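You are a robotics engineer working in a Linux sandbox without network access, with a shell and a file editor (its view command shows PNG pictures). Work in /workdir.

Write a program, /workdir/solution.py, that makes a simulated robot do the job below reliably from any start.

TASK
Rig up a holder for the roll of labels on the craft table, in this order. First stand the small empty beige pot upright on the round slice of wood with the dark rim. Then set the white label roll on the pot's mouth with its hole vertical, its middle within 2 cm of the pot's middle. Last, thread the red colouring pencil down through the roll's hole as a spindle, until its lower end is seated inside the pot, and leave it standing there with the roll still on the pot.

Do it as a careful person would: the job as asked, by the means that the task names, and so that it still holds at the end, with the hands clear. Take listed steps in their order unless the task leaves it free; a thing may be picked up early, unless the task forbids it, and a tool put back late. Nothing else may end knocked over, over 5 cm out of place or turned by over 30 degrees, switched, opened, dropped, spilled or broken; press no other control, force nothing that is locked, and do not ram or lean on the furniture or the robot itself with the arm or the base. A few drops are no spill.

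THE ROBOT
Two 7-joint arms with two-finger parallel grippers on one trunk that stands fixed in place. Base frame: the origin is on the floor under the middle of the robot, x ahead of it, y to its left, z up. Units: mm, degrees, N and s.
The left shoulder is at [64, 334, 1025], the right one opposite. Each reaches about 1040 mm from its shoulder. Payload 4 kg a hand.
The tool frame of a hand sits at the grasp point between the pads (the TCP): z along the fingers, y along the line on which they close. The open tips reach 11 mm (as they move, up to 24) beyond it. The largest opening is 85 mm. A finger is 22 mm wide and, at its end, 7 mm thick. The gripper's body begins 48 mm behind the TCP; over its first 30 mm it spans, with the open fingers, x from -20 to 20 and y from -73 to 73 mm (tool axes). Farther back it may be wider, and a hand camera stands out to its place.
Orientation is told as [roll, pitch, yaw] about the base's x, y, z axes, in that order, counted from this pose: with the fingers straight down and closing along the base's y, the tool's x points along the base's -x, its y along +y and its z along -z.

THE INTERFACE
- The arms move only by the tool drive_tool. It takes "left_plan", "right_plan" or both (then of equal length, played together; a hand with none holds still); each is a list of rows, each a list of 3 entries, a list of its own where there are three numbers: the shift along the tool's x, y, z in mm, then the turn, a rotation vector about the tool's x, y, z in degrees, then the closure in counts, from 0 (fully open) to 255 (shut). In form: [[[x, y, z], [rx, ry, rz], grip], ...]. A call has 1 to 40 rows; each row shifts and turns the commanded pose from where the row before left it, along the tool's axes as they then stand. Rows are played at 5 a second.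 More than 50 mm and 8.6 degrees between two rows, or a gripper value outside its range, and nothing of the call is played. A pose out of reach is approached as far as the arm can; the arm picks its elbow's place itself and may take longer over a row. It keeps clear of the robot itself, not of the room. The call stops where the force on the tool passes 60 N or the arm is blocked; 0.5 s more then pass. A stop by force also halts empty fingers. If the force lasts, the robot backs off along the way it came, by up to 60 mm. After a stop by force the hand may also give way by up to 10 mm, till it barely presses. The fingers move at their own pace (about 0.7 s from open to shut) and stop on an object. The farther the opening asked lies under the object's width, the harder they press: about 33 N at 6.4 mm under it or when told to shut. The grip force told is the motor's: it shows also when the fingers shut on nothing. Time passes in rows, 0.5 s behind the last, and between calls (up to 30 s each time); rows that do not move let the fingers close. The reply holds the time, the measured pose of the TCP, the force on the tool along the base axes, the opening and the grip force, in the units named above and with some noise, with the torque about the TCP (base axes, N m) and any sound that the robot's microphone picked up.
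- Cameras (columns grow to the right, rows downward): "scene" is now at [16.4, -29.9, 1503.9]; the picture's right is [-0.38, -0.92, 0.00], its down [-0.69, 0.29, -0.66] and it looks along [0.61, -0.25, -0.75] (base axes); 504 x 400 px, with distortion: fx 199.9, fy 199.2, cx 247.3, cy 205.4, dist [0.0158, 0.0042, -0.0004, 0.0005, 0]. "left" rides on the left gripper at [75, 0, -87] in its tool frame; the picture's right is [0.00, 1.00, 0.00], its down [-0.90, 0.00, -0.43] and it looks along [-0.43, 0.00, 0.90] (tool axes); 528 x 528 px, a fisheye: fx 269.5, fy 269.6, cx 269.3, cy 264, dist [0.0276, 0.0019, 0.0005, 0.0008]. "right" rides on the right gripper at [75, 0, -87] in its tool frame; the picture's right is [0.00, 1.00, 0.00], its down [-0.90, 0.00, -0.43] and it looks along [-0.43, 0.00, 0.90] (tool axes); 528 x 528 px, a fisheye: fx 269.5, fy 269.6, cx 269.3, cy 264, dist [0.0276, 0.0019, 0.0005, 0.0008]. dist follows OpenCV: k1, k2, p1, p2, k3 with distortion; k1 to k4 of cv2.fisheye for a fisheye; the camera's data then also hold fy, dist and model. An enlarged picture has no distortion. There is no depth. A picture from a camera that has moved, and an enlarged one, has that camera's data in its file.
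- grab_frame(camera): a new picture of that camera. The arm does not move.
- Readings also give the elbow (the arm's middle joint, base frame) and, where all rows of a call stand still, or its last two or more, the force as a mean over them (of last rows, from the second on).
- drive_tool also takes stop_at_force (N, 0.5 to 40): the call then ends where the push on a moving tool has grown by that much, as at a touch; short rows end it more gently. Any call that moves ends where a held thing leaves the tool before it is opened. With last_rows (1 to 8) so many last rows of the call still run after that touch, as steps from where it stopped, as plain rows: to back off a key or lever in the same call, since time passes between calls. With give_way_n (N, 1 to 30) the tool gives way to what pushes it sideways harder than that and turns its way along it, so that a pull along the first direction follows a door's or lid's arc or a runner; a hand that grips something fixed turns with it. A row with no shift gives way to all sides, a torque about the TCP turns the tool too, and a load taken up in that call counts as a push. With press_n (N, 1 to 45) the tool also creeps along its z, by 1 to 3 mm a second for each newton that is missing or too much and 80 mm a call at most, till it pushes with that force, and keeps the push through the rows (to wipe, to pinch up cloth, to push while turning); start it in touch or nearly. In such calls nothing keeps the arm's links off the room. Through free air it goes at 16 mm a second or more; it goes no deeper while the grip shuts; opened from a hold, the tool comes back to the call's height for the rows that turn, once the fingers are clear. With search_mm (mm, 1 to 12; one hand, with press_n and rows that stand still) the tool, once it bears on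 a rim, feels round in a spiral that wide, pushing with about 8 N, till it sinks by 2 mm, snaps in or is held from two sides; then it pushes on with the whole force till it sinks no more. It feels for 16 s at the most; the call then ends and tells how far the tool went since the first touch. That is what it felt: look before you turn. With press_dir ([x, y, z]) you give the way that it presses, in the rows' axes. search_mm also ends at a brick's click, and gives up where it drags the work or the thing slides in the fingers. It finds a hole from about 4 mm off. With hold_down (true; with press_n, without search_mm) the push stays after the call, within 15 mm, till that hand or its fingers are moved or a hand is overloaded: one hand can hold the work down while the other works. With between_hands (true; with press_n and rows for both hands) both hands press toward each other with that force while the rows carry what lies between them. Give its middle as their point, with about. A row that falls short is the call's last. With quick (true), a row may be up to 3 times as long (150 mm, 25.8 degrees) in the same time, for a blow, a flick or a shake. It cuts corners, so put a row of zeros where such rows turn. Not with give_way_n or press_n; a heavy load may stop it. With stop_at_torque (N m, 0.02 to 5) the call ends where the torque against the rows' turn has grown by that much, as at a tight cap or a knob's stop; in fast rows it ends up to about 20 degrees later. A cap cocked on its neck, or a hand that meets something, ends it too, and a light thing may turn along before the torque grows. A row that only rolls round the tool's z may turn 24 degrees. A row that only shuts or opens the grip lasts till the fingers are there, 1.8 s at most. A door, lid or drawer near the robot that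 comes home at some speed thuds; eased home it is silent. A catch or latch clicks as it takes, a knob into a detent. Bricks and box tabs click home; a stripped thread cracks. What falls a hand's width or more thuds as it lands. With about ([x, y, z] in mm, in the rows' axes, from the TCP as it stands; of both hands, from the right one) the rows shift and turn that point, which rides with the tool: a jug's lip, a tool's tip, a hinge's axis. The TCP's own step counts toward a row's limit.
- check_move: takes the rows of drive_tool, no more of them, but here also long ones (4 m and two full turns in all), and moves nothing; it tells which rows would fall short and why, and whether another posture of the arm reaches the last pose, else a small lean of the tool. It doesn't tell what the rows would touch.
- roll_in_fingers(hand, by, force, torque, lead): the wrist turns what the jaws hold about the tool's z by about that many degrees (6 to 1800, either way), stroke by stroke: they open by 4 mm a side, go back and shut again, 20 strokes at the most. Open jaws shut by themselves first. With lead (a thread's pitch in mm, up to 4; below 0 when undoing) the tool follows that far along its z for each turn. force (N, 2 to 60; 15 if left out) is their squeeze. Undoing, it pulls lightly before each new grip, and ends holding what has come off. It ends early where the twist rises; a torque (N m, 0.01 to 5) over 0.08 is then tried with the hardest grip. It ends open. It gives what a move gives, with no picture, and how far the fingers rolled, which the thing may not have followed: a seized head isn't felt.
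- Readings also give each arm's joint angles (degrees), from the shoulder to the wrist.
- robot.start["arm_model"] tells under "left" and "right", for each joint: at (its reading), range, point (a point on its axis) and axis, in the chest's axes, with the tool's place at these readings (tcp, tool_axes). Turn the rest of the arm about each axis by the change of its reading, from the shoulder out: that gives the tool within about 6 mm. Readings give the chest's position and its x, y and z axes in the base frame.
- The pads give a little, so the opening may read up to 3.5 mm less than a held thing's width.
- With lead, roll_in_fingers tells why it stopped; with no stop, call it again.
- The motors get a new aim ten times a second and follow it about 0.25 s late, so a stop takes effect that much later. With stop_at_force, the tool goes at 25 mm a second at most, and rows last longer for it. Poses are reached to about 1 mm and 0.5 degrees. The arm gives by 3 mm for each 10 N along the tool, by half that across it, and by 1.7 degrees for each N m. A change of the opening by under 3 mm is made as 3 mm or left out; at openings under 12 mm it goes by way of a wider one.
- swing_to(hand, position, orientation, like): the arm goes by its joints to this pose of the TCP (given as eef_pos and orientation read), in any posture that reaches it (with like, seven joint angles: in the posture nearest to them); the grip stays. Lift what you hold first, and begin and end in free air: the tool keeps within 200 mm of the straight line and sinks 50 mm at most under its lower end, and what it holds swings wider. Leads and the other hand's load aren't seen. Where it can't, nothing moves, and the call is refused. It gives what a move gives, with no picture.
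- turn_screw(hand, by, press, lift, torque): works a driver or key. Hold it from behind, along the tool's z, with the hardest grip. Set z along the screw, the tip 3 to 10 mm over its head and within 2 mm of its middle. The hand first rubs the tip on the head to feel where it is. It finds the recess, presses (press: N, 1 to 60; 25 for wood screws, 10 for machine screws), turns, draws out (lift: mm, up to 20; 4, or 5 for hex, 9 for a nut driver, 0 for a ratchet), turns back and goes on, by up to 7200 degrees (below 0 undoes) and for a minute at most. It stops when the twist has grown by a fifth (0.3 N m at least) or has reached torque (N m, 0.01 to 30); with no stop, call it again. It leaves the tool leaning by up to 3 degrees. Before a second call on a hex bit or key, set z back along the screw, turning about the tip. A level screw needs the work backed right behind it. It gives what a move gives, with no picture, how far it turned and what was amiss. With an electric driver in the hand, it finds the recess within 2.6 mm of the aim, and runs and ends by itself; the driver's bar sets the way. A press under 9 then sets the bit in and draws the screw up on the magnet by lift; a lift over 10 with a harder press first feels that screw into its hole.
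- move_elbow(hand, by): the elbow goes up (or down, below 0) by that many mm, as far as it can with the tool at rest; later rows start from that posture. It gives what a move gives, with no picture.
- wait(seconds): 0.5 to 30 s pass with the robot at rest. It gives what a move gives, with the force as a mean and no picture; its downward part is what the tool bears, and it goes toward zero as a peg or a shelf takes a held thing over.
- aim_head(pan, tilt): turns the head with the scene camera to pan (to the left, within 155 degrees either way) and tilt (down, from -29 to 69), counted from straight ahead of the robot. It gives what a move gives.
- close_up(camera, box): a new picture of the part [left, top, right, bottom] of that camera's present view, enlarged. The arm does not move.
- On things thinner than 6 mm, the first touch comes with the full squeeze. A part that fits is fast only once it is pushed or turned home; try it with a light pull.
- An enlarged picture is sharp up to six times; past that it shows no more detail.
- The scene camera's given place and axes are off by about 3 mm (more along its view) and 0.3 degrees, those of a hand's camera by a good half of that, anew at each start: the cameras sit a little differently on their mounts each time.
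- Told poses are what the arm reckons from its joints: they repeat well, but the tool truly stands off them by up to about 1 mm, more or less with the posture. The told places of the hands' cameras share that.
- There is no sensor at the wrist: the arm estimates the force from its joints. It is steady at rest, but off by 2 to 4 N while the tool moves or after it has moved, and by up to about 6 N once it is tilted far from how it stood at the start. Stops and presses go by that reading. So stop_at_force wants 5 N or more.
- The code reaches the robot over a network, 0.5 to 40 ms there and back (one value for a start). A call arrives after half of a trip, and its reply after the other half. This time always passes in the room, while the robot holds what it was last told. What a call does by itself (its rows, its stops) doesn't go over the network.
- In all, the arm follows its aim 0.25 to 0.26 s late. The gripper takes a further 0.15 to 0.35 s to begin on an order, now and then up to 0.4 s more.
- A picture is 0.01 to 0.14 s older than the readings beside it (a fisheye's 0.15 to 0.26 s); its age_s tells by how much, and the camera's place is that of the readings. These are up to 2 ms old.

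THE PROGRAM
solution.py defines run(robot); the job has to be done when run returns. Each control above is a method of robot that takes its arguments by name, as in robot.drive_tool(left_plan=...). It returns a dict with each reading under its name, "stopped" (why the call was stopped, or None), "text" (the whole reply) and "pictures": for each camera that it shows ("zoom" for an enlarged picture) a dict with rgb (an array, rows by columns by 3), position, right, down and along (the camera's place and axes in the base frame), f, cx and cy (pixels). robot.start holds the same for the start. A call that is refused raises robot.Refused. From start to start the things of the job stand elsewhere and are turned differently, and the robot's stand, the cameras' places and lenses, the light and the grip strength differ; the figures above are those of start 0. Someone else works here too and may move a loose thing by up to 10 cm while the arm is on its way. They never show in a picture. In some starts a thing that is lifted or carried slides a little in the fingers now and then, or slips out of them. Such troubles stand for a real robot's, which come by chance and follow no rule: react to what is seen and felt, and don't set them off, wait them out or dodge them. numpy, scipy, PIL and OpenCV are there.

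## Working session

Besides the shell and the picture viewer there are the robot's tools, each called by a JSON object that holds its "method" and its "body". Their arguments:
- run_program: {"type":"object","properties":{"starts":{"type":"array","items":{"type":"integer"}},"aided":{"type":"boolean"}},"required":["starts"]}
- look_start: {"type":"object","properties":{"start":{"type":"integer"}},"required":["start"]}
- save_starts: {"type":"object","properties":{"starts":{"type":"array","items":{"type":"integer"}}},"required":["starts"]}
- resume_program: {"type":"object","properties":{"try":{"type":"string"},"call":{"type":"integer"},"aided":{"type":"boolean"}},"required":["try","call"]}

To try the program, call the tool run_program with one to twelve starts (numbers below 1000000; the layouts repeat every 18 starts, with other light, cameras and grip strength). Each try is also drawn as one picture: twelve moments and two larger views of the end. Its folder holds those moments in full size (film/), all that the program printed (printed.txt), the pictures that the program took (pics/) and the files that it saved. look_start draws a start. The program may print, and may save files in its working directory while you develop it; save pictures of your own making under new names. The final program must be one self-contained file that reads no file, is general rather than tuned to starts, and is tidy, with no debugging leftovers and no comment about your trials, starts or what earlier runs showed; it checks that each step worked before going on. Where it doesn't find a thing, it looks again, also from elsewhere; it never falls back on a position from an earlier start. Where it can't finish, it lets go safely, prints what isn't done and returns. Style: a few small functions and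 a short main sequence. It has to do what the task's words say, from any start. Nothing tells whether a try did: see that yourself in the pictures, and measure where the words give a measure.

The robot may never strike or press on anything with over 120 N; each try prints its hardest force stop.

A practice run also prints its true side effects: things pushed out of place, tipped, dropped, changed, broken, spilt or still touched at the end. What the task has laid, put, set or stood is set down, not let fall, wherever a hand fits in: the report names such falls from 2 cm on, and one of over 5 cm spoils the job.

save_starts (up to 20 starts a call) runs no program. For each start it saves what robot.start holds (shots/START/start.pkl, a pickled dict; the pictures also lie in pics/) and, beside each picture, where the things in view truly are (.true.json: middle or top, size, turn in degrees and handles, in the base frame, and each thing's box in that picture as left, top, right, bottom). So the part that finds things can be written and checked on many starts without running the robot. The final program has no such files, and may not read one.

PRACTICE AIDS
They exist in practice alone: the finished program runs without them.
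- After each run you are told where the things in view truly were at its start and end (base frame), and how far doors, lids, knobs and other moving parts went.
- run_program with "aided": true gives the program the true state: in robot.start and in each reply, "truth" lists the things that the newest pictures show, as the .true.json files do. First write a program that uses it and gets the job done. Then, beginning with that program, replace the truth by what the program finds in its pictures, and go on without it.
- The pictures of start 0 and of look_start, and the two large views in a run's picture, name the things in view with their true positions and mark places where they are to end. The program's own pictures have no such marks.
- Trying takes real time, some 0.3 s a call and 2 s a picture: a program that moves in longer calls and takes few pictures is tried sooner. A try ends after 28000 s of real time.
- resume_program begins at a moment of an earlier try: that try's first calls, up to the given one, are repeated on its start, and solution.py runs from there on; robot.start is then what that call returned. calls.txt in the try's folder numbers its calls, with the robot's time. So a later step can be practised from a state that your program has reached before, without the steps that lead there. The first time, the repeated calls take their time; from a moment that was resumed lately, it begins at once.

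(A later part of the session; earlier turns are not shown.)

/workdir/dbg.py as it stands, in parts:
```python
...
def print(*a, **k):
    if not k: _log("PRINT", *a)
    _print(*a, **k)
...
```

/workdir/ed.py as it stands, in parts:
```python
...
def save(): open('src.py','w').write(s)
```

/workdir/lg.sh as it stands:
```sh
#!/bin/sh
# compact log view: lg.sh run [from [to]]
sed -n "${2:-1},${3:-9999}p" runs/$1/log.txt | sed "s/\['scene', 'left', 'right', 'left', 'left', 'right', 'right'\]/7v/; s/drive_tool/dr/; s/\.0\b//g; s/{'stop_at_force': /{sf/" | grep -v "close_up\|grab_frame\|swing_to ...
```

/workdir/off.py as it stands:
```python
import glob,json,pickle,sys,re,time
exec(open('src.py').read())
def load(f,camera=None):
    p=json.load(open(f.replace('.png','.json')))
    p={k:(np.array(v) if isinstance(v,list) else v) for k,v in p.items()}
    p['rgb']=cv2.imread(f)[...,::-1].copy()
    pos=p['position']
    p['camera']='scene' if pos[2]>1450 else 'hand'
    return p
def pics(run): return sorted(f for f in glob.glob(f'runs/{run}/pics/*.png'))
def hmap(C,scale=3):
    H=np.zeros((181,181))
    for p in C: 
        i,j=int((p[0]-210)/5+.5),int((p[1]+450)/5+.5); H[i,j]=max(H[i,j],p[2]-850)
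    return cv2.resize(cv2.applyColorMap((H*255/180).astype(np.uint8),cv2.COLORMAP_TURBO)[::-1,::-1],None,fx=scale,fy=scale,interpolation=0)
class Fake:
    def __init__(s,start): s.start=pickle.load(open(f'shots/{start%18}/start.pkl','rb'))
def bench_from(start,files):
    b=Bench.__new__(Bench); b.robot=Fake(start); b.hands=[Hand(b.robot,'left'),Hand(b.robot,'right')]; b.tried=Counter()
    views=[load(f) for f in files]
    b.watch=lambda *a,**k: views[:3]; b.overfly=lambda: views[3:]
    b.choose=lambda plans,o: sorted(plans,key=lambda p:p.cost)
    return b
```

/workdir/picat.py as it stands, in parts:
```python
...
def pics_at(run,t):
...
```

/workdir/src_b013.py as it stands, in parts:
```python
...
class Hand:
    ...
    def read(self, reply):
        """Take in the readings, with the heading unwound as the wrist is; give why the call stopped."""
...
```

```bash
cd /workdir && W=230 ./lg.sh 013_start36 1 190
```

```text
[  15.5] #3 aim_head {'pan': 0, 'tilt': 46}
[  50.4] find_pencil [7v, [660, 0], 450] -> [[676.8, -49, 863.5], [538, -76.7, 863.5]]
[  50.4] find ['label roll', 7v, [660, 0, 920], 450] -> [424.3, -78.4, 920]
[  50.4] find ['pot', 7v, [660, 0, 944], 450] -> [869.6, -224.2, 944]
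[  50.4] find ['wood round', 7v, [869.6, -224.2, 868], 50] -> None
[  50.4] find ['wood round', 7v, [660, 0, 868], 450] -> [667.7, -209.8, 868]
[  50.4] plans [[0, 'r', ('pot', 40)], [0.01, 'r', ('pot', 30)], [0.01, 'r', ('pot', 50)], [0.06, 'r', ('pot', 60)]]
[  61.7] #20 swing_to r [642.6, -215, 1150.3] [0.2, 39.7, -168.6] q [-33, 23, -65, 86, 38, 48, -28] F [-1.2, 1.4, 0.4] w 85.2 0.1   
[  61.7] #21 check_move right every row is in reach
[  61.7] plan_stacking ['.', 'pot', 'wood round', '.'] -> ['right', [[7.4, 40], [11.2, 40]]]
[  63.2] #22 dr r [643.7, -214.4, 1059.2] [-0.3, 40.3, -168.9] q [-29, 25, -56, 99, 48, 33, -39] F [0.2, 0.8, 1.3] w 85.2 0   
[  63.2] find_again ['wood round', 'right', [667.7, -209.8, 868]] -> [668.6, -209.4, 868]
[  65.6] #24 dr r [843, -227.9, 1059.7] [-0.2, 40, -172.9] q [-12, 50, -50, 55, 52, 51, -26] F [0.9, 2.4, -1] w 85.2 0   
[  65.6] find_again ['pot', 'right', [869.6, -224.2, 940]] -> [874.6, -226, 940]
[  67.2] #26 dr r [863.6, -226.9, 975.9] [0.5, 39.9, -172.4] q [-10, 55, -44, 58, 55, 42, -30] F [-1.6, 1.7, 1.6] w 85.2 0   
[  67.2] find_again ['pot', 'right', [874.6, -226, 940]] -> None
[  67.2] PRINT Setback: the pot is not to be seen where it was
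[  69.2] #28 dr r [863.2, -227.1, 1046.5] [-0.1, 40, -172.4] q [-10, 53, -50, 50, 52, 52, -23] F [-1.2, 1.1, 0] w 85.2 0.1   
[  70.7] #29 dr r [853.2, -228.9, 1149.1] [-0.2, 40, -172.4] q [-6, 50, -51, 34, 47, 66, -14] F [-1.2, 1.6, 0.1] w 85.2 0.1   
[  87.9] #36 swing_to l [619.8, 50.1, 1169.6] [0.3, 19.9, 165.2] q [13, 36, -42, 44, 33, 88, -26] F [-2, 1.1, 1.6] w 85.2 0.1   
[ 101.3] #39 swing_to r [439.8, -220.1, 1170.1] [0.1, 19.8, -164.8] q [-68, 16, -104, 89, 22, 77, -21] F [1.7, -0.1, 1.3] w 85.2 0.1   
[ 105.6] #41 swing_to r [620.5, -49.6, 1169.1] [-0.3, 19.9, -165.4] q [13, 36, -41, 44, 32, 88, -26] F [0, -0.4, -1.1] w 85.2 0.1   
[ 112.4] find_pencil [7v, [660, 0], 450] -> [[676.8, -49, 863.5], [537.1, -77, 863.5]]
[ 112.4] find ['label roll', 7v, [874.6, -226, 1008], 50] -> None
[ 112.4] find ['label roll', 7v, [660, 0, 920], 450] -> [423.8, -78.2, 920]
[ 112.4] find ['pot', 7v, [660, 0, 944], 450] -> [863.1, -167.3, 944]
[ 112.4] find ['wood round', 7v, [863.1, -167.3, 868], 50] -> None
[ 112.4] find ['wood round', 7v, [660, 0, 868], 450] -> [667.6, -209.6, 868]
[ 112.4] plans [[0, 'r', ('pot', 40)], [0.01, 'r', ('pot', 50)], [0.01, 'r', ('pot', 30)], [0.04, 'l', ('pot', 60)]]
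[ 124.8] #44 swing_to l [608.4, -157.3, 1150.3] [-0.3, 60, 138.5] q [12, 32, -48, 84, 73, 24, -58] F [-3.2, -0.1, 1] w 85.2 0   
[ 124.8] #45 check_move left every row is in reach
[ 124.8] plan_stacking ['.', 'pot', 'wood round', '.'] -> ['left', [[-31.8, 60], [-41.6, 60]]]
[ 126.5] #46 dr l [608.4, -156.9, 1059.8] [-0.2, 60, 138.1] q [18, 35, -37, 94, 110, 18, -97] F [-3, 0.7, 0.6] w 85.2 0.1   
[ 126.5] find_again ['wood round', 'left', [667.6, -209.6, 868]] -> [668.1, -210, 868]
[ 128.7] #48 dr l [792.4, -123.5, 1058.3] [0.5, 59.6, 148.5] q [14, 51, -40, 64, 76, 23, -52] F [-1.3, 1, -0.4] w 85.2 0.2   
[ 128.7] find_again ['pot', 'left', [863.1, -167.3, 940]] -> [867.2, -170.1, 940]
[ 130.3] #50 dr l [838.1, -153.1, 976] [-0.1, 60.1, 147.9] q [19, 62, -35, 53, 79, 19, -53] F [-1.1, 1.9, 2.5] w 85.2 0.1   
[ 130.3] find_again ['pot', 'left', [867.2, -170.1, 940]] -> [866.4, -169.9, 940]
[ 131.3] #52 dr l [839.7, -152.9, 969.3] [-0.1, 60.1, 148.5] q [19, 63, -35, 53, 82, 19, -56] F [-2.1, 2.3, 0.4] w 85.2 0.1   
[ 135.6] #53 dr l [864.6, -168.6, 919.5] [-0.1, 60.1, 148] q [21, 71, -36, 44, 80, 18, -50] F [-0.3, 1.7, 1.4] w 85.2 0 {sf8}  
[ 135.6] top_in_hand ['.', 'left', 'pot'] -> [2.8, -1.7, 17.8]
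[ 137.5] #55 dr l [864.7, -168.5, 919.8] [0.1, 60.1, 148.1] q [21, 71, -36, 44, 80, 18, -50] F [-0.4, 1.9, 0.9] w 53.6 17.3   
[ 138.6] #56 dr l [864.4, -168.8, 941.9] [0, 60.1, 148] q [20, 70, -38, 43, 77, 20, -45] F [-1.3, 1.4, 1.1] w 53.6 17.9   
[ 138.6] top_in_hand ['.', 'left', 'pot'] -> [2.8, -2.5, 17.3]
[ 140.4] #58 dr l [817.7, -178, 947.6] [0.7, 60.3, 146.6] q [22, 63, -30, 56, 87, 15, -65] F [-1.7, 2.9, 1.9] w 54.9 19.6   
[ 140.4] top_in_hand ['.', 'left', 'pot'] -> [nan, nan, nan]
[ 143.4] #60 dr l [817.5, -177.9, 946.9] [-0.4, 60.7, 145.8] q [23, 62, -28, 57, 90, 14, -69] F [-0.7, 2.8, 1.5] w 54.9 19.3 {sf6} stopped in row 12 (left hand): the force on the tool changed by as much as was asked; the commanded
[ 144.6] #61 dr l [816.8, -178.1, 946.9] [-0.6, 59.9, 145] q [22, 63, -30, 56, 86, 15, -63] F [-2, 2.3, -0.5] w 75.3 0.1   
[ 144.6] PRINT Setback: the pot slid in the fingers
[ 146.5] #62 dr l [817.1, -177.4, 1017.4] [0.2, 60.2, 145.7] q [19, 60, -40, 52, 74, 23, -45] F [-1.5, 0.9, 0.8] w 75.3 0.1   
[ 148.2] #63 dr l [816.7, -177.7, 1148.9] [0.2, 60.1, 145.7] q [21, 58, -54, 34, 63, 41, -22] F [-2, 1.9, 1.4] w 75.3 0   
[ 149.3] #64 dr l [816.6, -177.7, 1149.3] [0.2, 60.2, 145.7] q [21, 58, -54, 34, 63, 41, -22] F [-2.5, 1.9, 1.6] w 85.2 0   
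[ 164.2] #69 swing_to l [379.8, 50.1, 1169.7] [-0.2, 19.9, 164.8] q [-15, 18, -87, 83, 34, 84, -55] F [-1.4, 0.9, 0.6] w 85.2 0   
[ 167.3] #71 swing_to l [650.4, 220.1, 1169.4] [0.2, 20, 165.1] q [-11, 32, -44, 52, 25, 84, -9] F [0.2, 1.1, -0.2] w 85.2 0   
[ 181.5] #74 swing_to r [379.8, -49.5, 1170] [0, 19.7, -164.9] q [-15, 18, -86, 83, 34, 84, -54] F [1.3, 0.9, -0.2] w 85.2 0.1   
[ 184.6] #76 swing_to r [650, -219.8, 1169.6] [-0.2, 19.8, -164.8] q [-10, 32, -44, 52, 25, 84, -8] F [-0.5, 0.7, -0.1] w 85.2 0   
[ 190.5] find_pencil [7v, [660, 0], 450] -> [[676.7, -49, 863.5], [537, -76.9, 863.5]]
[ 190.5] find ['label roll', 7v, [866.4, -169.9, 1008], 50] -> None
[ 190.5] find ['label roll', 7v, [660, 0, 920], 450] -> [424.3, -78.5, 920]
[ 190.5] find ['pot', 7v, [660, 0, 944], 450] -> [824.8, -181.2, 944]
[ 190.5] find ['wood round', 7v, [824.8, -181.2, 868], 50] -> None
[ 190.5] find ['wood round', 7v, [660, 0, 868], 450] -> [667.7, -209.7, 868]
[ 190.5] plans [[0, 'r', ('pot', 40)], [0.01, 'l', ('pot', 50)], [0.01, 'r', ('pot', 30)], [0.01, 'r', ('pot', 50)]]
[ 200.8] #79 swing_to l [630.2, -176.4, 1150.4] [-0.3, 50.1, 138.2] q [21, 36, -41, 66, 43, 39, -26] F [-2.3, 1.4, 0.7] w 85.2 0.1   
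[ 200.8] #80 check_move left every row is in reach
[ 200.8] plan_stacking ['.', 'pot', 'wood round', '.'] -> ['left', [[-33.8, 50], [-41.6, 50]]]
[ 202.3] #81 dr l [629.7, -175.9, 1059.5] [0.4, 49.7, 138.6] q [23, 38, -32, 77, 48, 25, -36] F [-1, 1.7, 1.1] w 85.2 0.1   
[ 202.3] find_again ['wood round', 'left', [667.7, -209.7, 868]] -> [668.6, -210.6, 868]
[ 204.3] #83 dr l [780.6, -151.1, 1059.9] [-0.1, 50.1, 146.3] q [21, 53, -36, 48, 45, 37, -23] F [-2.7, 3, 2] w 85.2 0   
[ 204.3] find_again ['pot', 'left', [824.8, -181.2, 940]] -> [827.9, -182.6, 940]
[ 205.9] #85 dr l [809.5, -170.6, 975.5] [-0.1, 50.2, 146.3] q [23, 62, -34, 44, 50, 32, -25] F [-2.2, 2, 0.5] w 85.2 0   
[ 205.9] find_again ['pot', 'left', [827.9, -182.6, 940]] -> [827.2, -183.1, 940]
[ 206.8] #87 dr l [810.2, -171.6, 970.5] [0.4, 49.8, 146.2] q [23, 63, -35, 44, 49, 32, -24] F [-1.4, -0.3, 0.7] w 85.2 0   
[ 211] #88 dr l [825.7, -181.9, 919.1] [-0.1, 50.1, 146.3] q [25, 68, -33, 40, 50, 29, -24] F [-0.4, 1.2, 1.2] w 85.2 0.1 {sf8}  
[ 211] top_in_hand ['.', 'left', 'pot'] -> [2.4, -1.5, 18.1]
[ 212.8] #90 dr l [825.2, -181.6, 919.4] [0, 50.1, 146.4] q [25, 68, -33, 40, 50, 29, -25] F [0, 1.4, 0.9] w 53.9 17.5   
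[ 213.9] #91 dr l [824.8, -181.9, 943.4] [-0.1, 50.1, 146.3] q [25, 67, -34, 38, 49, 32, -22] F [-3.3, 1.2, -2.1] w 53.9 17.5   
[ 213.9] top_in_hand ['.', 'left', 'pot'] -> [2.1, -2.3, 17.9]
[ 215.4] #93 dr l [771.1, -191.2, 942.6] [-0.1, 49.7, 143.7] q [25, 60, -29, 53, 51, 25, -31] F [-2.7, 1.6, -0.1] w 53.9 16.8   
[ 215.4] top_in_hand ['.', 'left', 'pot'] -> [2.2, -2.2, 17.6]
[ 216.4] #95 dr l [770.2, -191.2, 945.1] [0, 50.4, 143.8] q [26, 59, -28, 54, 51, 24, -32] F [-0.8, -0.6, -1] w 53.9 17.3   
[ 216.4] top_in_hand ['.', 'left', 'pot'] -> [1.9, -2.2, 17.8]
[ 216.4] find_again ['wood round', 'left', [668.6, -210.6, 868]] -> None
[ 216.4] find_again ['wood round', 'scene', [668.6, -210.6, 868]] -> [668.4, -205.9, 868]
[ 218.7] #100 dr l [667.1, -208.3, 947.1] [0.1, 50.2, 138.3] q [32, 49, -18, 75, 56, 12, -47] F [0, 1.3, 3.7] w 55.2 19.8   
[ 218.7] top_in_hand ['.', 'left', 'pot'] -> [5, 0, 6.7]
[ 222] #102 dr l [666.2, -209.4, 946.6] [0.4, 50, 138.5] q [32, 49, -19, 74, 56, 13, -46] F [-1.8, 0.6, 2.2] w 55.2 19.6 {sf6} stopped in row 14 (left hand): the force on the tool changed by as much as was asked; the commanded pos
[ 223.1] #103 dr l [666.7, -208.4, 946.4] [-0.2, 49.9, 138] q [32, 49, -19, 74, 56, 13, -46] F [-1.7, 1.4, 1.1] w 75.6 0   
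[ 223.1] PRINT Setback: the pot slid in the fingers
[ 225.1] #104 dr l [666.2, -208.2, 1016.9] [-0.1, 49.9, 138] q [27, 46, -30, 69, 50, 24, -36] F [-2, 1.8, -0.1] w 75.6 0   
[ 226.8] #105 dr l [666.3, -208.2, 1149.4] [-0.1, 49.9, 138] q [25, 43, -41, 52, 43, 44, -21] F [-1.5, 0.9, -1] w 75.6 0   
[ 227.9] #106 dr l [666.4, -208.1, 1149.3] [-0.1, 49.9, 138] q [25, 43, -41, 52, 43, 44, -21] F [-1.7, 1.1, -0.9] w 85.2 0.1   
[ 269.3] find_pencil [7v, [660, 0], 450] -> [[676.7, -49, 863.5], [537, -76.9, 863.5]]
[ 269.3] find ['label roll', 7v, [827.2, -183.1, 1008], 50] -> None
[ 269.3] find ['label roll', 7v, [660, 0, 920], 450] -> [424, -78.1, 920]
[ 269.3] find ['pot', 7v, [660, 0, 944], 450] -> [673.8, -208.5, 944]
[ 269.3] find ['wood round', 7v, [673.8, -208.5, 868], 50] -> None
[ 269.3] find ['wood round', 7v, [660, 0, 868], 450] -> [609.6, -216.4, 868]
[ 269.3] plans [[0, 'l', ('pot', 40)], [0, 'r', ('pot', 40)], [0.01, 'l', ('pot', 30)], [0.01, 'l', ('pot', 50)]]
[ 279.6] #121 swing_to r [608.4, -216.9, 1150.3] [0.1, 29.9, -168.2] q [-30, 22, -62, 79, 30, 62, -22] F [-0.7, 0.5, 0.4] w 85.2 0   
[ 279.6] #122 check_move right every row is in reach
[ 279.6] plan_stacking ['.', 'pot', 'wood round', '.'] -> ['right', [[11.2, 30], [11.7, 30]]]
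[ 281.2] #123 dr r [607.6, -216.2, 1059.1] [0.1, 29.9, -168.2] q [-28, 25, -58, 93, 36, 47, -29] F [-0.9, 3, 0.5] w 85.2 0.1   
[ 281.2] find_again ['wood round', 'right', [609.6, -216.4, 868]] -> [610.3, -216.4, 868]
[ 282.6] #125 dr r [673, -209, 1060.3] [-0.5, 30.1, -169] q [-20, 32, -53, 81, 39, 52, -28] F [-1.3, 0.6, -0.9] w 85.2 0.1   
[ 282.6] find_again ['pot', 'right', [673.8, -208.5, 940]] -> [675.7, -210.2, 940]
[ 284.2] #127 dr r [673.9, -211.2, 976] [0.1, 30, -168.7] q [-18, 36, -48, 90, 47, 40, -36] F [-0.9, 1.1, 0.8] w 85.2 0   
[ 284.2] find_again ['pot', 'right', [675.7, -210.2, 940]] -> [675.7, -210.3, 940]
[ 285.1] #129 dr r [673.8, -210, 970.8] [0.1, 30, -168.7] q [-18, 36, -47, 91, 48, 39, -36] F [-0.7, 1.5, 1] w 85.2 0   
[ 289.1] #130 dr r [674.8, -211.5, 920.4] [0.1, 30, -169.1] q [-14, 39, -40, 95, 53, 32, -43] F [0.2, -0.2, 0.9] w 85.2 0 {sf8}  
[ 289.1] top_in_hand ['.', 'right', 'pot'] -> [0.7, 0.9, 19.4]
[ 291] #132 dr r [674.8, -211.1, 920.5] [0.1, 30.1, -169.1] q [-14, 39, -40, 95, 53, 32, -43] F [1.2, 0.2, 1.3] w 53.9 17.9   
[ 292.1] #133 dr r [675.2, -210.9, 943] [0.1, 30.1, -169.1] q [-16, 38, -44, 93, 51, 36, -40] F [-0.2, 1.3, -2.5] w 53.9 17.5   
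```

View /workdir/runs/013_start36/film.png

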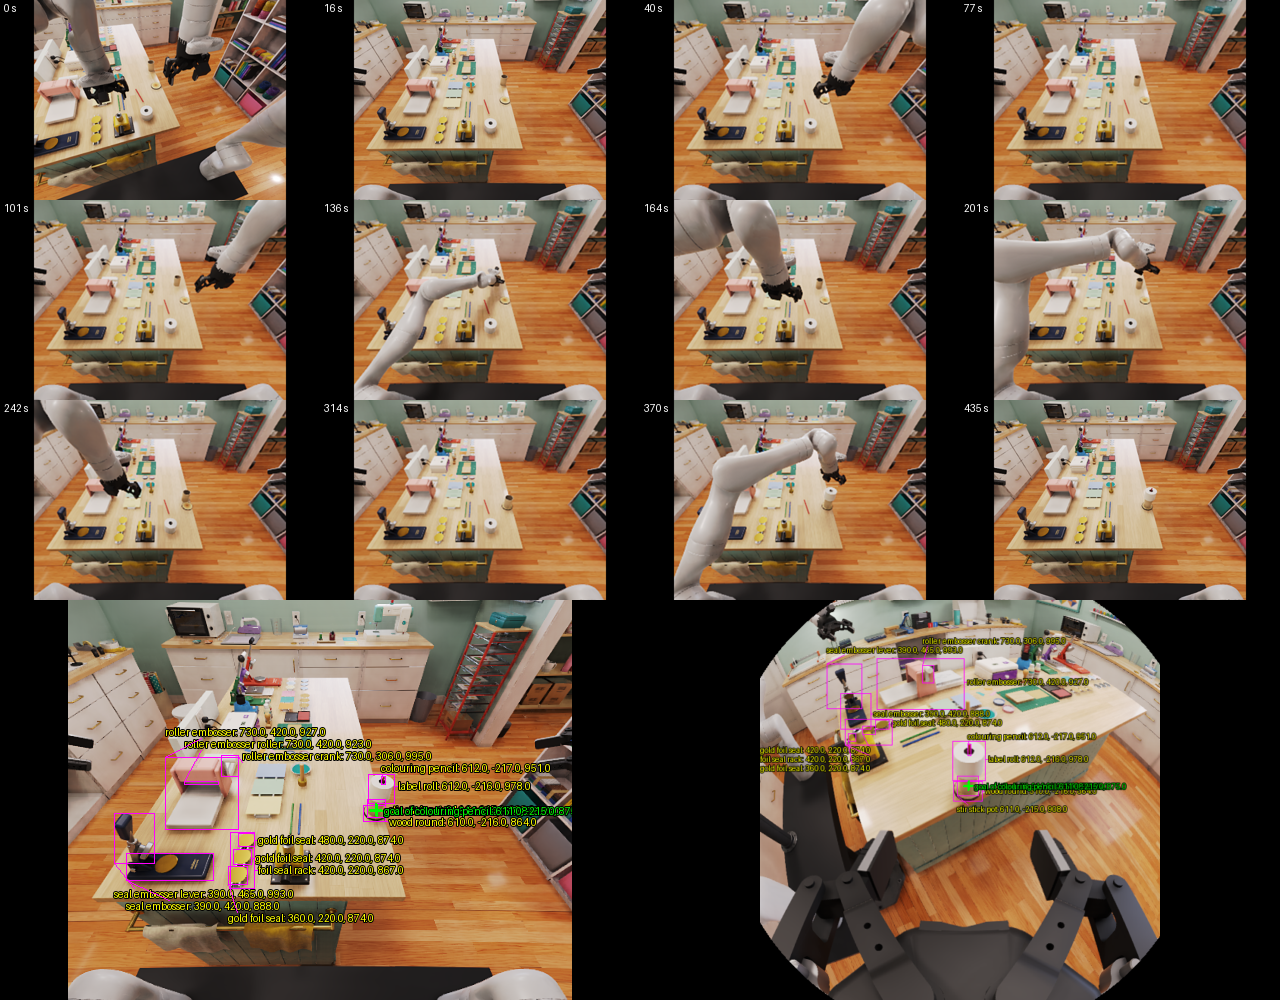

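```bash
cd /workdir && for s in 32 35 40; do echo == $s; n=$(grep -n "missed the pencil" runs/013_start$s/log.txt | cut -d: -f1); W=200 ./lg.sh 013_start$s $((n-14)) $((n+1)); grep "find_pencil \[\['scene', 'left', 'right', 'left'" runs/013_start$s/log.txt | cut -c1-12,80-; done
```

```text
== 32
[ 157.2] find_again ['label roll', 'right', [708.8, -9.8, 1008]] -> [710.9, -9.3, 1008]
[ 161.2] #103 dr r [465.5, 188.5, 1060.8] [0, 12.7, -86.9] q [34, 51, -52, 37, 32, 91, 30] F [2.2, -0.2, 0.4] w 85.2 0.1   
[ 161.2] find_pencil [['right'], [493.6, 160, 863.5], 110] -> [[504.1, 92, 863.5], [496.9, 235.1, 863.5]]
[ 163] #105 dr r [484.7, 208.7, 944.1] [-0.1, 5.9, -87] q [39, 62, -48, 34, 38, 88, 29] F [0.7, 0.3, 1.2] w 85.2 0.1   
[ 163] find_pencil [['right'], [500.5, 163.5, 863.5], 110] -> [[503.7, 90.5, 863.5], [496.2, 236.6, 863.5]]
[ 164.8] #107 dr r [484.8, 208.6, 944.4] [-0.1, 5.9, -87] q [39, 62, -48, 34, 38, 88, 29] F [0.7, 0.1, 1.3] w 24 0   
[ 165.9] #108 dr r [496.8, 226.2, 909.6] [-0.1, 5.9, -87] q [41, 66, -46, 29, 39, 88, 32] F [1, 0.9, 1.3] w 24 0.1   
[ 168.1] #109 dr r [497.3, 226.4, 889.5] [-0.1, 6.4, -87.4] q [40, 67, -46, 33, 38, 84, 30] F [1, 0.3, 0.7] w 24 0.1 {sf8}  
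[ 170.8] #110 dr r [496.6, 226.4, 884.8] [0.4, 6.3, -87.4] q [40, 66, -46, 34, 39, 83, 29] F [0.9, -0.7, 5.5] w 24 0.8 {sf6}  
[ 171.7] #111 dr r [496.7, 226.3, 884.8] [0, 6.4, -87.4] q [40, 67, -46, 34, 38, 83, 30] F [1.7, 0.3, 4.8] w 24 0.1   
[ 173.3] #112 dr r [497.8, 225.9, 884.9] [-0.2, 6.4, -87.5] q [40, 67, -46, 33, 38, 83, 30] F [2.8, 0.2, 3.1] w 0 20.5   
[ 173.3] PRINT Setback: the fingers missed the pencil
[ 175.2] #113 dr r [484.2, 211.1, 953.5] [0, 6.2, -87.4] q [39, 61, -46, 33, 36, 89, 30] F [0.7, 0.1, -0.3] w 0 20.1   
[  45.4] fint'], [660.0, 0.0], 450] -> [[497.3, 90.0, 863.5], [489.9, 230.1, 863.5]]
[ 220.2] fint'], [660.0, 0.0], 450] -> [[468.7, 55.2, 863.5], [459.4, 198.0, 863.5]]
== 35
[ 164.6] find_again ['label roll', 'left', [911.4, -78.2, 1008]] -> [908.1, -76.6, 1008]
[ 167.2] #103 dr l [616.8, 34.5, 1060.6] [0, 7.7, -175] q [21, 45, -27, 41, 24, 92, -43] F [-0.7, 0.1, 1.6] w 85.2 0.1   
[ 167.2] find_pencil [['left'], [582.9, 14.8, 863.5], 110] -> [[653.9, 24.6, 863.5], [510.3, 10.6, 863.5]]
[ 168.9] #105 dr l [645, 23.8, 943] [0, -0.1, -174.1] q [20, 58, -28, 36, 23, 90, -42] F [-0.1, -0.2, 1.3] w 85.2 0.1   
[ 168.9] find_pencil [['left'], [582.1, 17.6, 863.5], 110] -> [[655.2, 24.7, 863.5], [508, 10.2, 863.5]]
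[ 170.6] #107 dr l [644.9, 23.8, 943.1] [0, -0.1, -174.1] q [20, 58, -28, 36, 23, 90, -42] F [-0.1, 0, 1.2] w 23.6 0.1   
[ 171.7] #108 dr l [647.7, 24.7, 908.5] [-0.1, -0.2, -174.6] q [19, 59, -28, 40, 23, 85, -42] F [-0.9, 0.5, 2] w 23.6 0   
[ 173.8] #109 dr l [647.3, 23.6, 888.6] [0, -0.2, -174.1] q [19, 60, -27, 42, 23, 82, -43] F [-0.8, -0.2, 1.9] w 23.6 0.1 {sf8}  
[ 176.8] #110 dr l [647.1, 23.8, 884] [0, -0.2, -174.1] q [19, 60, -27, 43, 23, 81, -43] F [-1.4, -0.6, 1.9] w 23.6 0 {sf6} stopped in row 12 (left hand): the force on the tool changed by as much as w
[ 177.7] #111 dr l [647.2, 23.7, 884.9] [0, -0.2, -174.1] q [19, 60, -27, 42, 23, 82, -43] F [-1, -0.9, 1.4] w 23.6 0.1   
[ 178.8] #112 dr l [647.2, 23.7, 884.9] [0, -0.2, -174.1] q [19, 60, -27, 42, 23, 82, -43] F [-1.1, -1, 1.5] w 0 21.8   
[ 178.8] PRINT Setback: the fingers missed the pencil
[ 180.7] #113 dr l [638.5, 27.5, 955.2] [0, -0.2, -174.1] q [20, 56, -27, 37, 22, 90, -42] F [0.2, -0.3, 1.8] w 0 22.2   
[  46.5] fint'], [660.0, 0.0], 450] -> [[651.1, 21.0, 863.5], [514.6, 8.5, 863.5]]
[ 226.8] fint'], [660.0, 0.0], 450] -> [[630.5, -27.7, 863.5], [494.1, -35.9, 863.5]]
== 40
[ 156.9] find_again ['label roll', 'right', [822.9, -217, 1008]] -> [818.9, -214.5, 1008]
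[ 159.8] #101 dr r [670.4, -72.2, 1060] [0.3, 19.5, 144.3] q [27, 47, -15, 37, 29, 91, -70] F [0.2, -1.3, 1.3] w 85.3 0.1   
[ 159.8] find_pencil [['right'], [678.8, -14, 863.5], 110] -> [[730.7, -54.4, 863.5], [613.5, 31.7, 863.5]]
[ 161.6] #103 dr r [692.7, -58.4, 945.1] [0.1, 12.2, 143.7] q [23, 56, -19, 38, 27, 84, -71] F [-0.4, -0.1, -0.5] w 85.3 0.1   
[ 161.6] find_pencil [['right'], [672.1, -11.4, 863.5], 110] -> [[731.5, -55.5, 863.5], [611.1, 32.5, 863.5]]
[ 163.5] #105 dr r [692.7, -58.4, 945.5] [0.1, 12.2, 143.7] q [23, 56, -19, 38, 27, 84, -71] F [-0.2, -0.2, -0.5] w 23.7 0.1   
[ 164.8] #106 dr r [720.3, -47.6, 910.2] [-0.1, 11.8, 143.6] q [24, 64, -18, 28, 27, 85, -69] F [0.8, -1.1, -1] w 23.7 0   
[ 166.7] #107 dr r [721.1, -48.1, 890.1] [0.1, 12, 144] q [24, 64, -18, 31, 27, 82, -70] F [0.9, -1.6, -0.3] w 23.7 0.1 {sf8}  
[ 169.4] #108 dr r [721.9, -47.7, 885.2] [-0.1, 12.1, 143.9] q [24, 64, -17, 32, 27, 81, -70] F [-0.1, -0.8, 3.8] w 23.9 0 {sf6}  
[ 170.3] #109 dr r [721.7, -48, 885.2] [-0.1, 12, 143.9] q [24, 64, -17, 32, 27, 81, -70] F [0, -0.8, 2] w 23.7 0.1   
[ 172] #110 dr r [721.9, -48.8, 885.2] [-0.1, 12.1, 143.9] q [23, 64, -17, 32, 27, 81, -70] F [0.2, -1.4, 2.7] w 0 16.3   
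[ 172] PRINT Setback: the fingers missed the pencil
[ 173.9] #111 dr r [693.4, -60, 954.6] [-0.1, 12, 143.9] q [23, 56, -18, 37, 26, 84, -70] F [-1.3, -0.1, 0.2] w 0 16.5   
[  45.4] fint'], [660.0, 0.0], 450] -> [[736.8, -56.3, 863.5], [621.0, 28.2, 863.5]]
[ 221.8] fint'], [660.0, 0.0], 450] -> [[689.9, -79.7, 863.5], [572.4, 2.9, 863.5]]
```

```bash
cd /workdir && cat > slides.py <<'E'
import re,glob,sys
for f in sorted(sum([glob.glob(f'runs/{p}/log.txt') for p in sys.argv[1:]],[])):
    L=open(f).read().split('\n')
    for i,l in enumerate(L):
        if 'PRINT' in l and ('slid' in l or 'left the tool' in l):
            # go back to grip
            j=i-1; seq=[]
            while j>0:
                m=re.match(r"\[ *([\d.]+)\] #(\d+) drive_tool (.) (\[.*?\]) .* w ([\d.]+) ([\d.]+)",L[j])
                t=re.search(r"top_in_hand .* -> (.*)",L[j])
                if m:
                    p=eval(m[4]); seq.append(f"t{m[1]} ({p[0]:.0f},{p[1]:.0f},{p[2]:.0f}) w{m[5]}/{m[6]}")
                    if float(m[6])<3 and len(seq)>3: break
                elif t: seq.append('<'+t[1].replace(' ','')+'>')
                elif 'TRUE' in L[j]: seq.append('T'+L[j].split('TRUE')[1].replace('stir stick ','').replace(', ',',').replace('.0',''))
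                j-=1
            print(f.split('/')[1], l.split('Setback:')[-1][:40]); print('    ',' '.join(seq[::-1][1:]))
E
python3 slides.py '012*' '013*' | cut -c1-700
```

```text
012_start24  the right hand was stopped: stopped in 
     t167.2 (652,5,884) w24.0/0.0 t168.9 (652,4,884) w6.8/23.8 t170.2 (635,-5,943) w0.0/19.5
012_start25  the right hand was stopped: stopped in 
     <[0.0,2.1,18.4]> t177.6 (520,225,901) w69.5/21.9 t179.2 (520,225,958) w65.5/0.1
012_start26  the left hand was stopped: stopped in r
     t165.0 (496,1,887) w24.5/0.0 t166.4 (496,1,887) w6.6/24.7 t167.9 (496,1,947) w0.0/20.2
012_start28  the pot slid in the fingers
     <[2.2,-1.3,18.8]> t136.0 (887,-44,920) w54.7/18.7 t137.6 (887,-44,942) w54.7/17.3 <[3.3,-1.7,-5.1]> t140.6 (887,-44,942) w54.7/17.2 t141.7 (887,-44,942) w75.2/0.0
012_start28  the label roll slid in the fingers
     <[-0.8,-0.2,16.2]> t259.5 (464,-44,901) w72.0/18.3 t261.1 (464,-44,924) w72.0/18.4 <[-0.3,-0.1,-7.1]> t263.1 (464,-44,924) w72.0/18.3 t264.2 (464,-44,924) w85.3/0.0
012_start30  the pot slid in the fingers
     <[2.7,1.0,23.9]> t131.9 (536,-169,921) w53.4/19.8 t133.1 (536,-169,942) w53.4/20.4 <[2.1,3.2,23.7]> t134.7 (554,-115,943) w53.4/20.6 <[1.8,3.1,23.8]> t136.3 (573,-60,943) w53.4/20.6 <[1.0,2.5,28.3]> t137.2 (574,-60,946) w53.4/20.8 <[2.0,3.3,24.2]> t139.6 (607,39,946) w53.4/20.2 <[nan,nan,nan]> t144.9 (607,39,929) w53.4/20.4 t146.4 (607,39,929) w73.3/0.0
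013_start34  the left hand was stopped: stopped in r
     t171.9 (540,104,884) w23.9/0.0 t173.6 (540,104,884) w6.9/21.4 t175.1 (540,105,942) w0.0/17.2
013_start36  the pot slid in the fingers
     <[2.8,-1.7,17.8]> t137.5 (865,-168,920) w53.6/17.3 t138.6 (864,-169,942) w53.6/17.9 <[2.8,-2.5,17.3]> t140.4 (818,-178,948) w54.9/19.6 <[nan,nan,nan]> t143.4 (818,-178,947) w54.9/19.3 t144.6 (817,-178,947) w75.3/0.1
013_start36  the pot slid in the fingers
     <[2.4,-1.5,18.1]> t212.8 (825,-182,919) w53.9/17.5 t213.9 (825,-182,943) w53.9/17.5 <[2.1,-2.3,17.9]> t215.4 (771,-191,943) w53.9/16.8 <[2.2,-2.2,17.6]> t216.4 (770,-191,945) w53.9/17.3 <[1.9,-2.2,17.8]> t218.7 (667,-208,947) w55.2/19.8 <[5.0,0.0,6.7]> t222.0 (666,-209,947) w55.2/19.6 t223.1 (667,-208,946) w75.6/0.0
013_start37  the pot slid in the fingers
     <[1.5,-1.0,19.9]> t70.5 (690,-260,921) w54.0/18.6 t71.6 (689,-260,942) w54.0/18.3 <[1.6,-0.3,20.0]> t73.7 (686,-213,945) w54.4/18.2 <[-0.2,-1.1,2.7]> t76.5 (686,-213,945) w54.4/18.2 t77.6 (686,-213,945) w74.8/0.0
013_start37  the pot slid in the fingers
     <[2.3,-0.3,22.2]> t146.6 (686,-215,920) w53.6/18.3 t147.7 (686,-216,943) w53.6/18.6 <[2.1,0.7,21.7]> t149.6 (682,-168,945) w54.4/17.6 <[0.2,-1.2,3.3]> t152.1 (682,-168,945) w54.4/17.6 t153.2 (682,-168,945) w74.8/0.1
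013_start37  the pot slid in the fingers
     <[1.7,-0.1,21.3]> t220.7 (680,-166,920) w54.0/18.2 t222.3 (680,-166,943) w54.4/17.6 <[-0.1,-0.5,4.1]> t225.1 (680,-166,943) w54.4/17.3 t226.2 (680,-166,943) w74.8/0.1
013_start37  the pot slid in the fingers
     <[1.4,-0.2,21.8]> t293.4 (681,-167,920) w54.0/17.9 t294.5 (680,-167,942) w54.0/18.2 <[0.7,1.4,26.0]> t295.9 (678,-121,943) w54.0/18.1 <[1.2,1.0,21.5]> t296.8 (678,-121,946) w54.0/18.5 <[1.0,1.3,21.8]> t299.0 (673,-16,945) w54.0/18.2 <[nan,nan,nan]> t304.5 (672,-16,928) w54.0/17.4 t305.8 (672,-16,928) w74.8/0.0
013_start38  the label roll slid in the fingers
     <[-1.1,-1.4,16.3]> t115.0 (660,-163,901) w69.4/18.7 t116.1 (659,-163,922) w69.4/18.9 <[2.3,-0.9,15.9]> t118.3 (655,-104,925) w71.0/24.8 <[nan,nan,nan]> t120.8 (655,-104,925) w71.0/19.5 t122.0 (654,-106,924) w85.0/0.1
013_start38  the left hand was stopped: stopped in r
     t235.3 (424,-132,884) w23.8/0.0 t236.4 (424,-132,885) w7.0/31.2 t237.9 (425,-132,942) w0.0/25.9
013_start39  the pot slid in the fingers
     <[2.4,-0.7,20.0]> t69.1 (871,16,921) w54.8/20.9 t70.4 (871,17,942) w54.8/20.8 <[2.4,-1.7,19.9]> t72.4 (819,1,946) w55.6/33.3 <[2.0,2.5,14.1]> t73.9 (766,-13,946) w55.6/33.1 <[3.2,-0.8,1.0]> t76.0 (765,-13,946) w55.6/33.0 t77.3 (765,-14,946) w75.9/0.1
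013_start41  the pot slid in the fingers
     <[3.2,1.2,17.6]> t72.4 (939,-75,920) w54.0/19.6 t73.5 (938,-75,942) w54.0/19.0 <[2.8,-0.6,17.9]> t75.2 (887,-90,943) w54.0/19.1 <[2.8,-0.8,17.9]> t77.2 (834,-102,946) w54.8/18.7 <[nan,nan,nan]> t80.5 (834,-102,945) w54.8/18.1 t81.6 (834,-102,945) w75.3/0.1
013_start41  the left hand was stopped: stopped in r
     t309.6 (508,-132,886) w24.0/0.1 t310.7 (508,-132,886) w6.8/19.7 t312.3 (508,-132,946) w0.0/16.3
```

```bash
cd /workdir && ls runs | tr '\n' ' '; echo; python3 slides.py '00*' '010*' '011*' | grep -v "^ .*w6\.[0-9]/\|^ .*w7\.[0-9]/" | cut -c1-900
```

```text
002_start0 003_start0 003_start1 003_start2 004_start3 004_start7 005_start0 006_start0 007_start0 008_start0 009_start1 010_start1 010_start12 010_start13 010_start2 010_start3 010_start4 010_start5 010_start9 011_start10 011_start11 011_start14 011_start15 011_start16 011_start17 011_start18 011_start4 011_start5 011_start6 011_start7 011_start8 012_start19 012_start20 012_start21 012_start22 012_start23 012_start24 012_start25 012_start26 012_start27 012_start28 012_start29 012_start30 013_start31 013_start32 013_start33 013_start34 013_start35 013_start36 013_start37 013_start38 013_start39 013_start40 013_start41 013_start42 
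011_start14  the label roll slid in the fingers
     <[1.3,-0.3,14.7]> t126.1 (436,-70,901) w69.9/18.2 T label roll [435,-69,890] -94 0 [860,920] t127.3 (436,-70,923) w69.9/17.8 T label roll [435,-69,912] -94 0 [882,942] <[0.4,-1.4,14.7]> t128.8 (494,-56,923) w69.9/18.2 T label roll [493,-56,912] -90 0 [882,942] <[0.4,-1.8,14.7]> t130.9 (550,-45,925) w69.9/19.4 T label roll [542,-40,890] -79 0 [860,920] <[-6.6,3.3,-10.6]> t133.4 (550,-44,925) w69.9/19.2 T label roll [543,-39,890] -79 0 [860,920] t134.8 (550,-45,925) w85.2/0.1 T label roll [543,-40,890] -79 0 [860,920]
011_start6  the right hand was stopped: stopped in 
```

```bash
cd /workdir && cat picat.py; cat ed.py; cat > t_fa.py <<'E'
import numpy as np, cv2, json
from PIL import Image
exec(open('picat.py').read())
import importlib.util
spec=importlib.util.spec_from_file_location('s','src.py'); S=importlib.util.module_from_spec(spec); spec.loader.exec_module(S)
for run,t in (('013_start37',299.0),('012_start30',139.6),('013_start37',295.9),('012_start30',137.2),('013_start36',218.7),('013_start36',140.4)):
    print(run,t,pics_at(run,t))
E
python3 t_fa.py 2>&1 | cut -c1-400
```

```text
import re,glob
def pics_at(run,t):
    files=[f for f in sorted(glob.glob(f'runs/{run}/pics/*.png')) if '/000_' not in f]; k=0; out=[]
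    for line in open(f'runs/{run}/log.txt'):
        m=re.match(r"\[ *([\d.]+)\] #\d+ (grab_frame|close_up)",line)
        if m:
            if abs(float(m[1])-t)<0.35: out.append(files[k])
            k+=1
    return out
s=open('src.py').read()
def rep(a,b,new):
    global s
    assert s.count(a)==1,(a,s.count(a))
    i=s.index(a); j=s.index(b,i) if b else len(s)
    s=s[:i]+new+s[j:]
def sub(a,b):
    global s
    assert s.count(a)==1,(a,s.count(a))
    s=s.replace(a,b)
def save(): open('src.py','w').write(s)
013_start37 299.0 ['runs/013_start37/pics/173_right.png']
012_start30 139.6 ['runs/012_start30/pics/083_right.png']
013_start37 295.9 ['runs/013_start37/pics/166_right.png']
012_start30 137.2 ['runs/012_start30/pics/078_right.png', 'runs/012_start30/pics/079_right.png', 'runs/012_start30/pics/080_zoom.png', 'runs/012_start30/pics/081_zoom.png']
013_start36 218.7 ['runs/013_start36/pics/123_left.png']
013_start36 140.4 ['runs/013_start36/pics/074_left.png']
```

```bash
cd /workdir && python3 - <<'E'
from PIL import Image
fs=['runs/013_start37/pics/173_right.png','runs/012_start30/pics/083_right.png','runs/013_start37/pics/166_right.png','runs/012_start30/pics/078_right.png','runs/013_start36/pics/123_left.png','runs/013_start36/pics/074_left.png']
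W=Image.new('RGB',(1500,1000))
for i,f in enumerate(fs):
    W.paste(Image.open(f).crop((140,170,400,430)).resize((500,500),Image.LANCZOS),(500*(i%3),500*(i//3)))
W.save('pics/a.png')
E
```

```text
(no output)
```

View /workdir/pics/a.png

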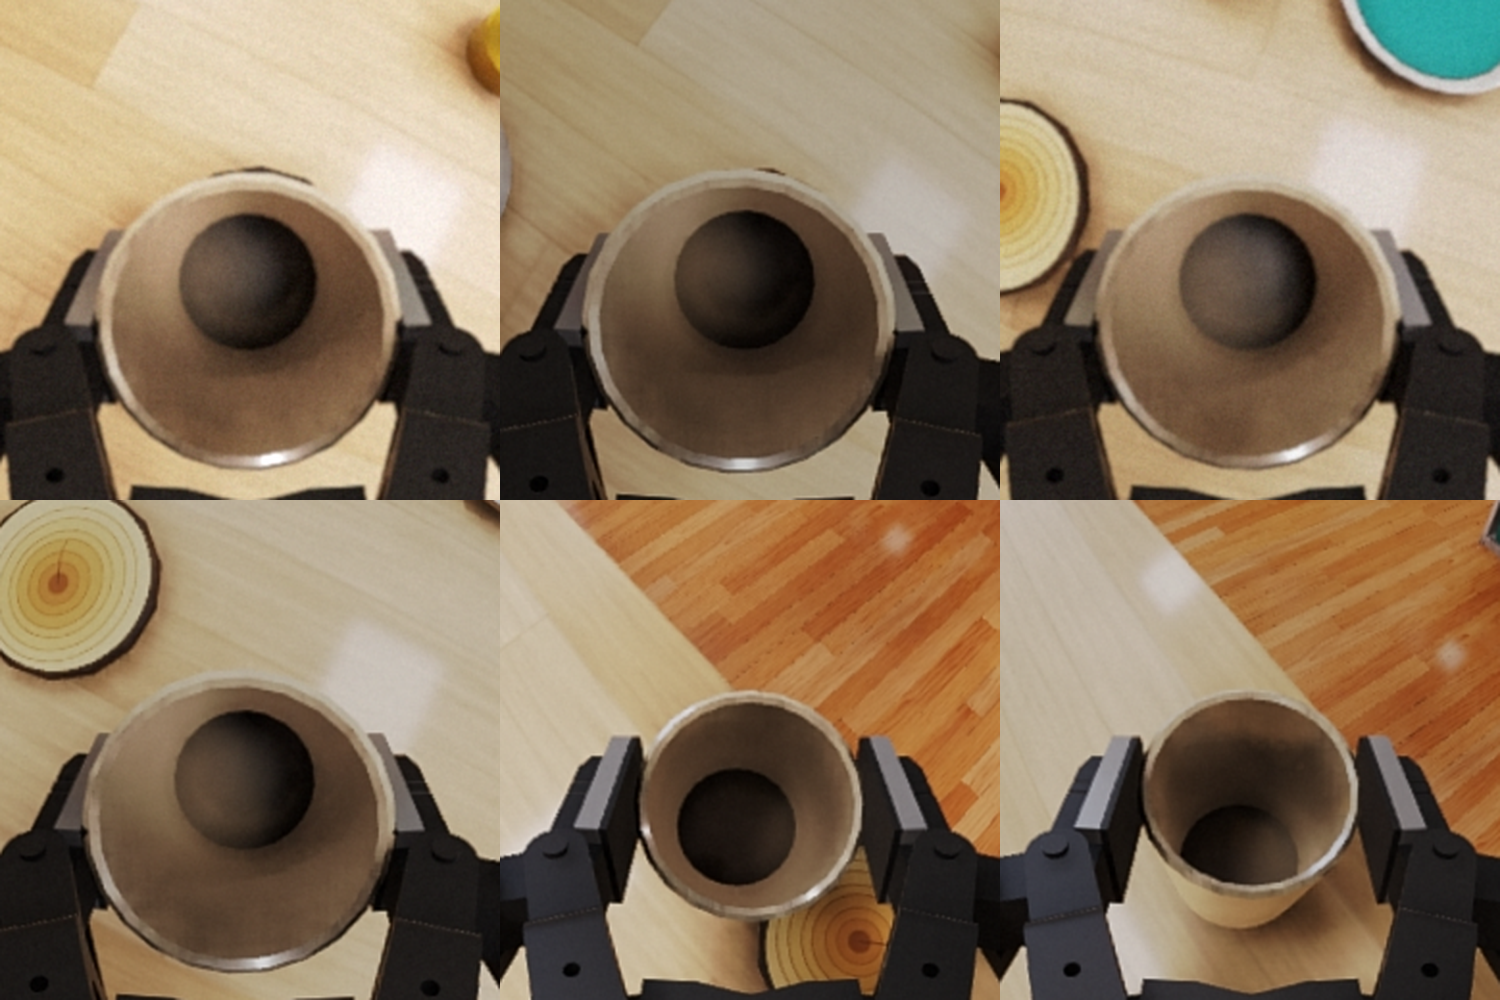

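```bash
cd /workdir && cat replay.py | head -80; cat runs/013_start37/pics/173_right.json
```

```text
"""replay.py SRC RUN...: redo every logged find / top_in_hand offline"""
import os,sys,ast,re,glob,json
from multiprocessing import Pool
SRC=sys.argv[1]
exec(open('off.py').read().replace("'src.py'",repr(SRC)))
TH={t.name:t for t in (ROUND,POT,ROLL)}
TN={'stir stick pot':'pot','wood round':'wood round','label roll':'label roll'}
def one(run):
    files=[f for f in pics(run) if '/000_' not in f]
    hist=[]; truth={}; out=[]; pose={}
    for line in open(f'runs/{run}/log.txt'):
        m=re.match(r"\[ *([\d.]+)\] (.*)",line)
        if not m: continue
        t,l=float(m[1]),m[2]
        if re.match(r"#\d+ (grab_frame|close_up)",l) and 'REFUSED' not in l:
            hist.append((re.search(r"'camera': '(\w+)'",l)[1],files[len(hist)]))
        elif (m:=re.match(r"#\d+ (?:drive_tool|swing_to) (.) (\[.*?\]) (\[.*?\])",l)):
            pose[m[1]]=(np.array(eval(m[2])),Rotation.from_euler("xyz",eval(m[3]),degrees=True).as_matrix()*[-1,1,-1])
        elif (m:=re.match(r" *TRUE (.*?) (\[.*?\]) \S+ (\S+) (\[.*\])",l)):
            if m[1] in TN: truth[TN[m[1]]]=np.array(eval(m[2]))+TH[TN[m[1]]].height/2*UP
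        elif l.startswith('find [') and not os.environ.get('HAND') and (os.environ.get('ALL') or "'left', 'right'" not in l):
            a,old=l[5:].split(' -> '); name,cams,c,reach=eval(a); old=eval(old)
            if len(cams)==7: fs=hist[-7:]
            else: fs=[[h for h in hist if h[0]==c_][-1] for c_ in cams]
            views=[dict(load(f),camera=c_) for c_,f in fs]
            th=COVERED_ROUND if name=='wood round' and reach==50 else TH[name]
            new=find(th,views,np.array(c,float),reach) if len(views)>1 else find_again(th,views[0],np.array(c,float))
            tr=truth.get(name)
            if not truth: tr=np.array(c if old is None else old,float)
            there=tr is not None and abs(tr[2]-c[2])<6 and apart(tr,c)<reach+10
            out.append(dict(run=run,t=t,kind=('covered ' if th is COVERED_ROUND else '')+name+f' {len(cams)}v r{reach}',there=bool(there),
                old=None if old is None else float(apart(old,tr)) if tr is not None else -1,new=None if new is None else float(apart(new,tr)) if tr is not None else -1,f=fs[-1][1]))
        elif l.startswith('top_in_hand'):
            if run<'011': continue
            a,old=l[12:].split(' -> '); _,h,name=eval(a); old=np.array(eval(old,{'nan':np.nan}))
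            class B: snap=staticmethod(lambda c: dict(load(hist[-1][1]),camera=c))
            class H: pass
            H.name=h; H.pose,H.axes=pose[h[0]]
            new=top_in_hand(B,H,TH[name]); tr=truth[name]-H.pose if truth else old
            f=lambda x: None if np.isnan(x).any() else float(np.linalg.norm(x-tr))
            out.append(dict(run=run,t=t,kind='in hand '+name,there=True,old=f(old),new=f(new),f=hist[-1][1],dz=(round(float((old-tr)[2]),1),round(float((new-tr)[2]),1))))
    return out
if __name__=='__main__':
    res=sum(Pool(2).map(one,sys.argv[2:]),[])
    for k in sorted({r['kind'] for r in res}):
        rs=[r for r in res if r['kind']==k]; T=[r for r in rs if r['there']]; F=[r for r in rs if not r['there']]
        def st(w):
            e=[r[w] for r in T if r[w] is not None]
            return f"{len(e):3d}/{len(T):3d} mean {np.mean(e or [0]):.1f} max {max(e or [0]):4.1f} false {sum(r[w] is not None for r in F)}/{len(F)}"
        print(f"{k:32s} old {st('old')} | new {st('new')}")
    for r in res:
        if (r['old'] is None)!=(r['new'] is None) or ('dz' in r and abs(r['dz'][1])>8): print(r['run'],r['t'],r['kind'],r['old'] and round(r['old'],1),r['new'] and round(r['new'],1),r.get('dz',''),r['f'].split('/')[-1])
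    for k in ('in hand pot','in hand label roll'):
        dz=np.array([r['dz'] for r in res if r['kind']==k]); print(k,np.nanmean(dz,0),np.nanstd(dz,0))
{"position": [691.5, -6.6, 1058.8], "right": [0.4558, -0.89, -0.007], "down": [-0.8876, -0.454, -0.078], "along": [0.0662, 0.0418, -0.9969], "f": 269.5, "cx": 269.3, "cy": 264.0, "fy": 269.6, "dist": [0.0276, 0.0019, 0.0005, 0.0008], "model": "fisheye", "age_s": 0.234}
```

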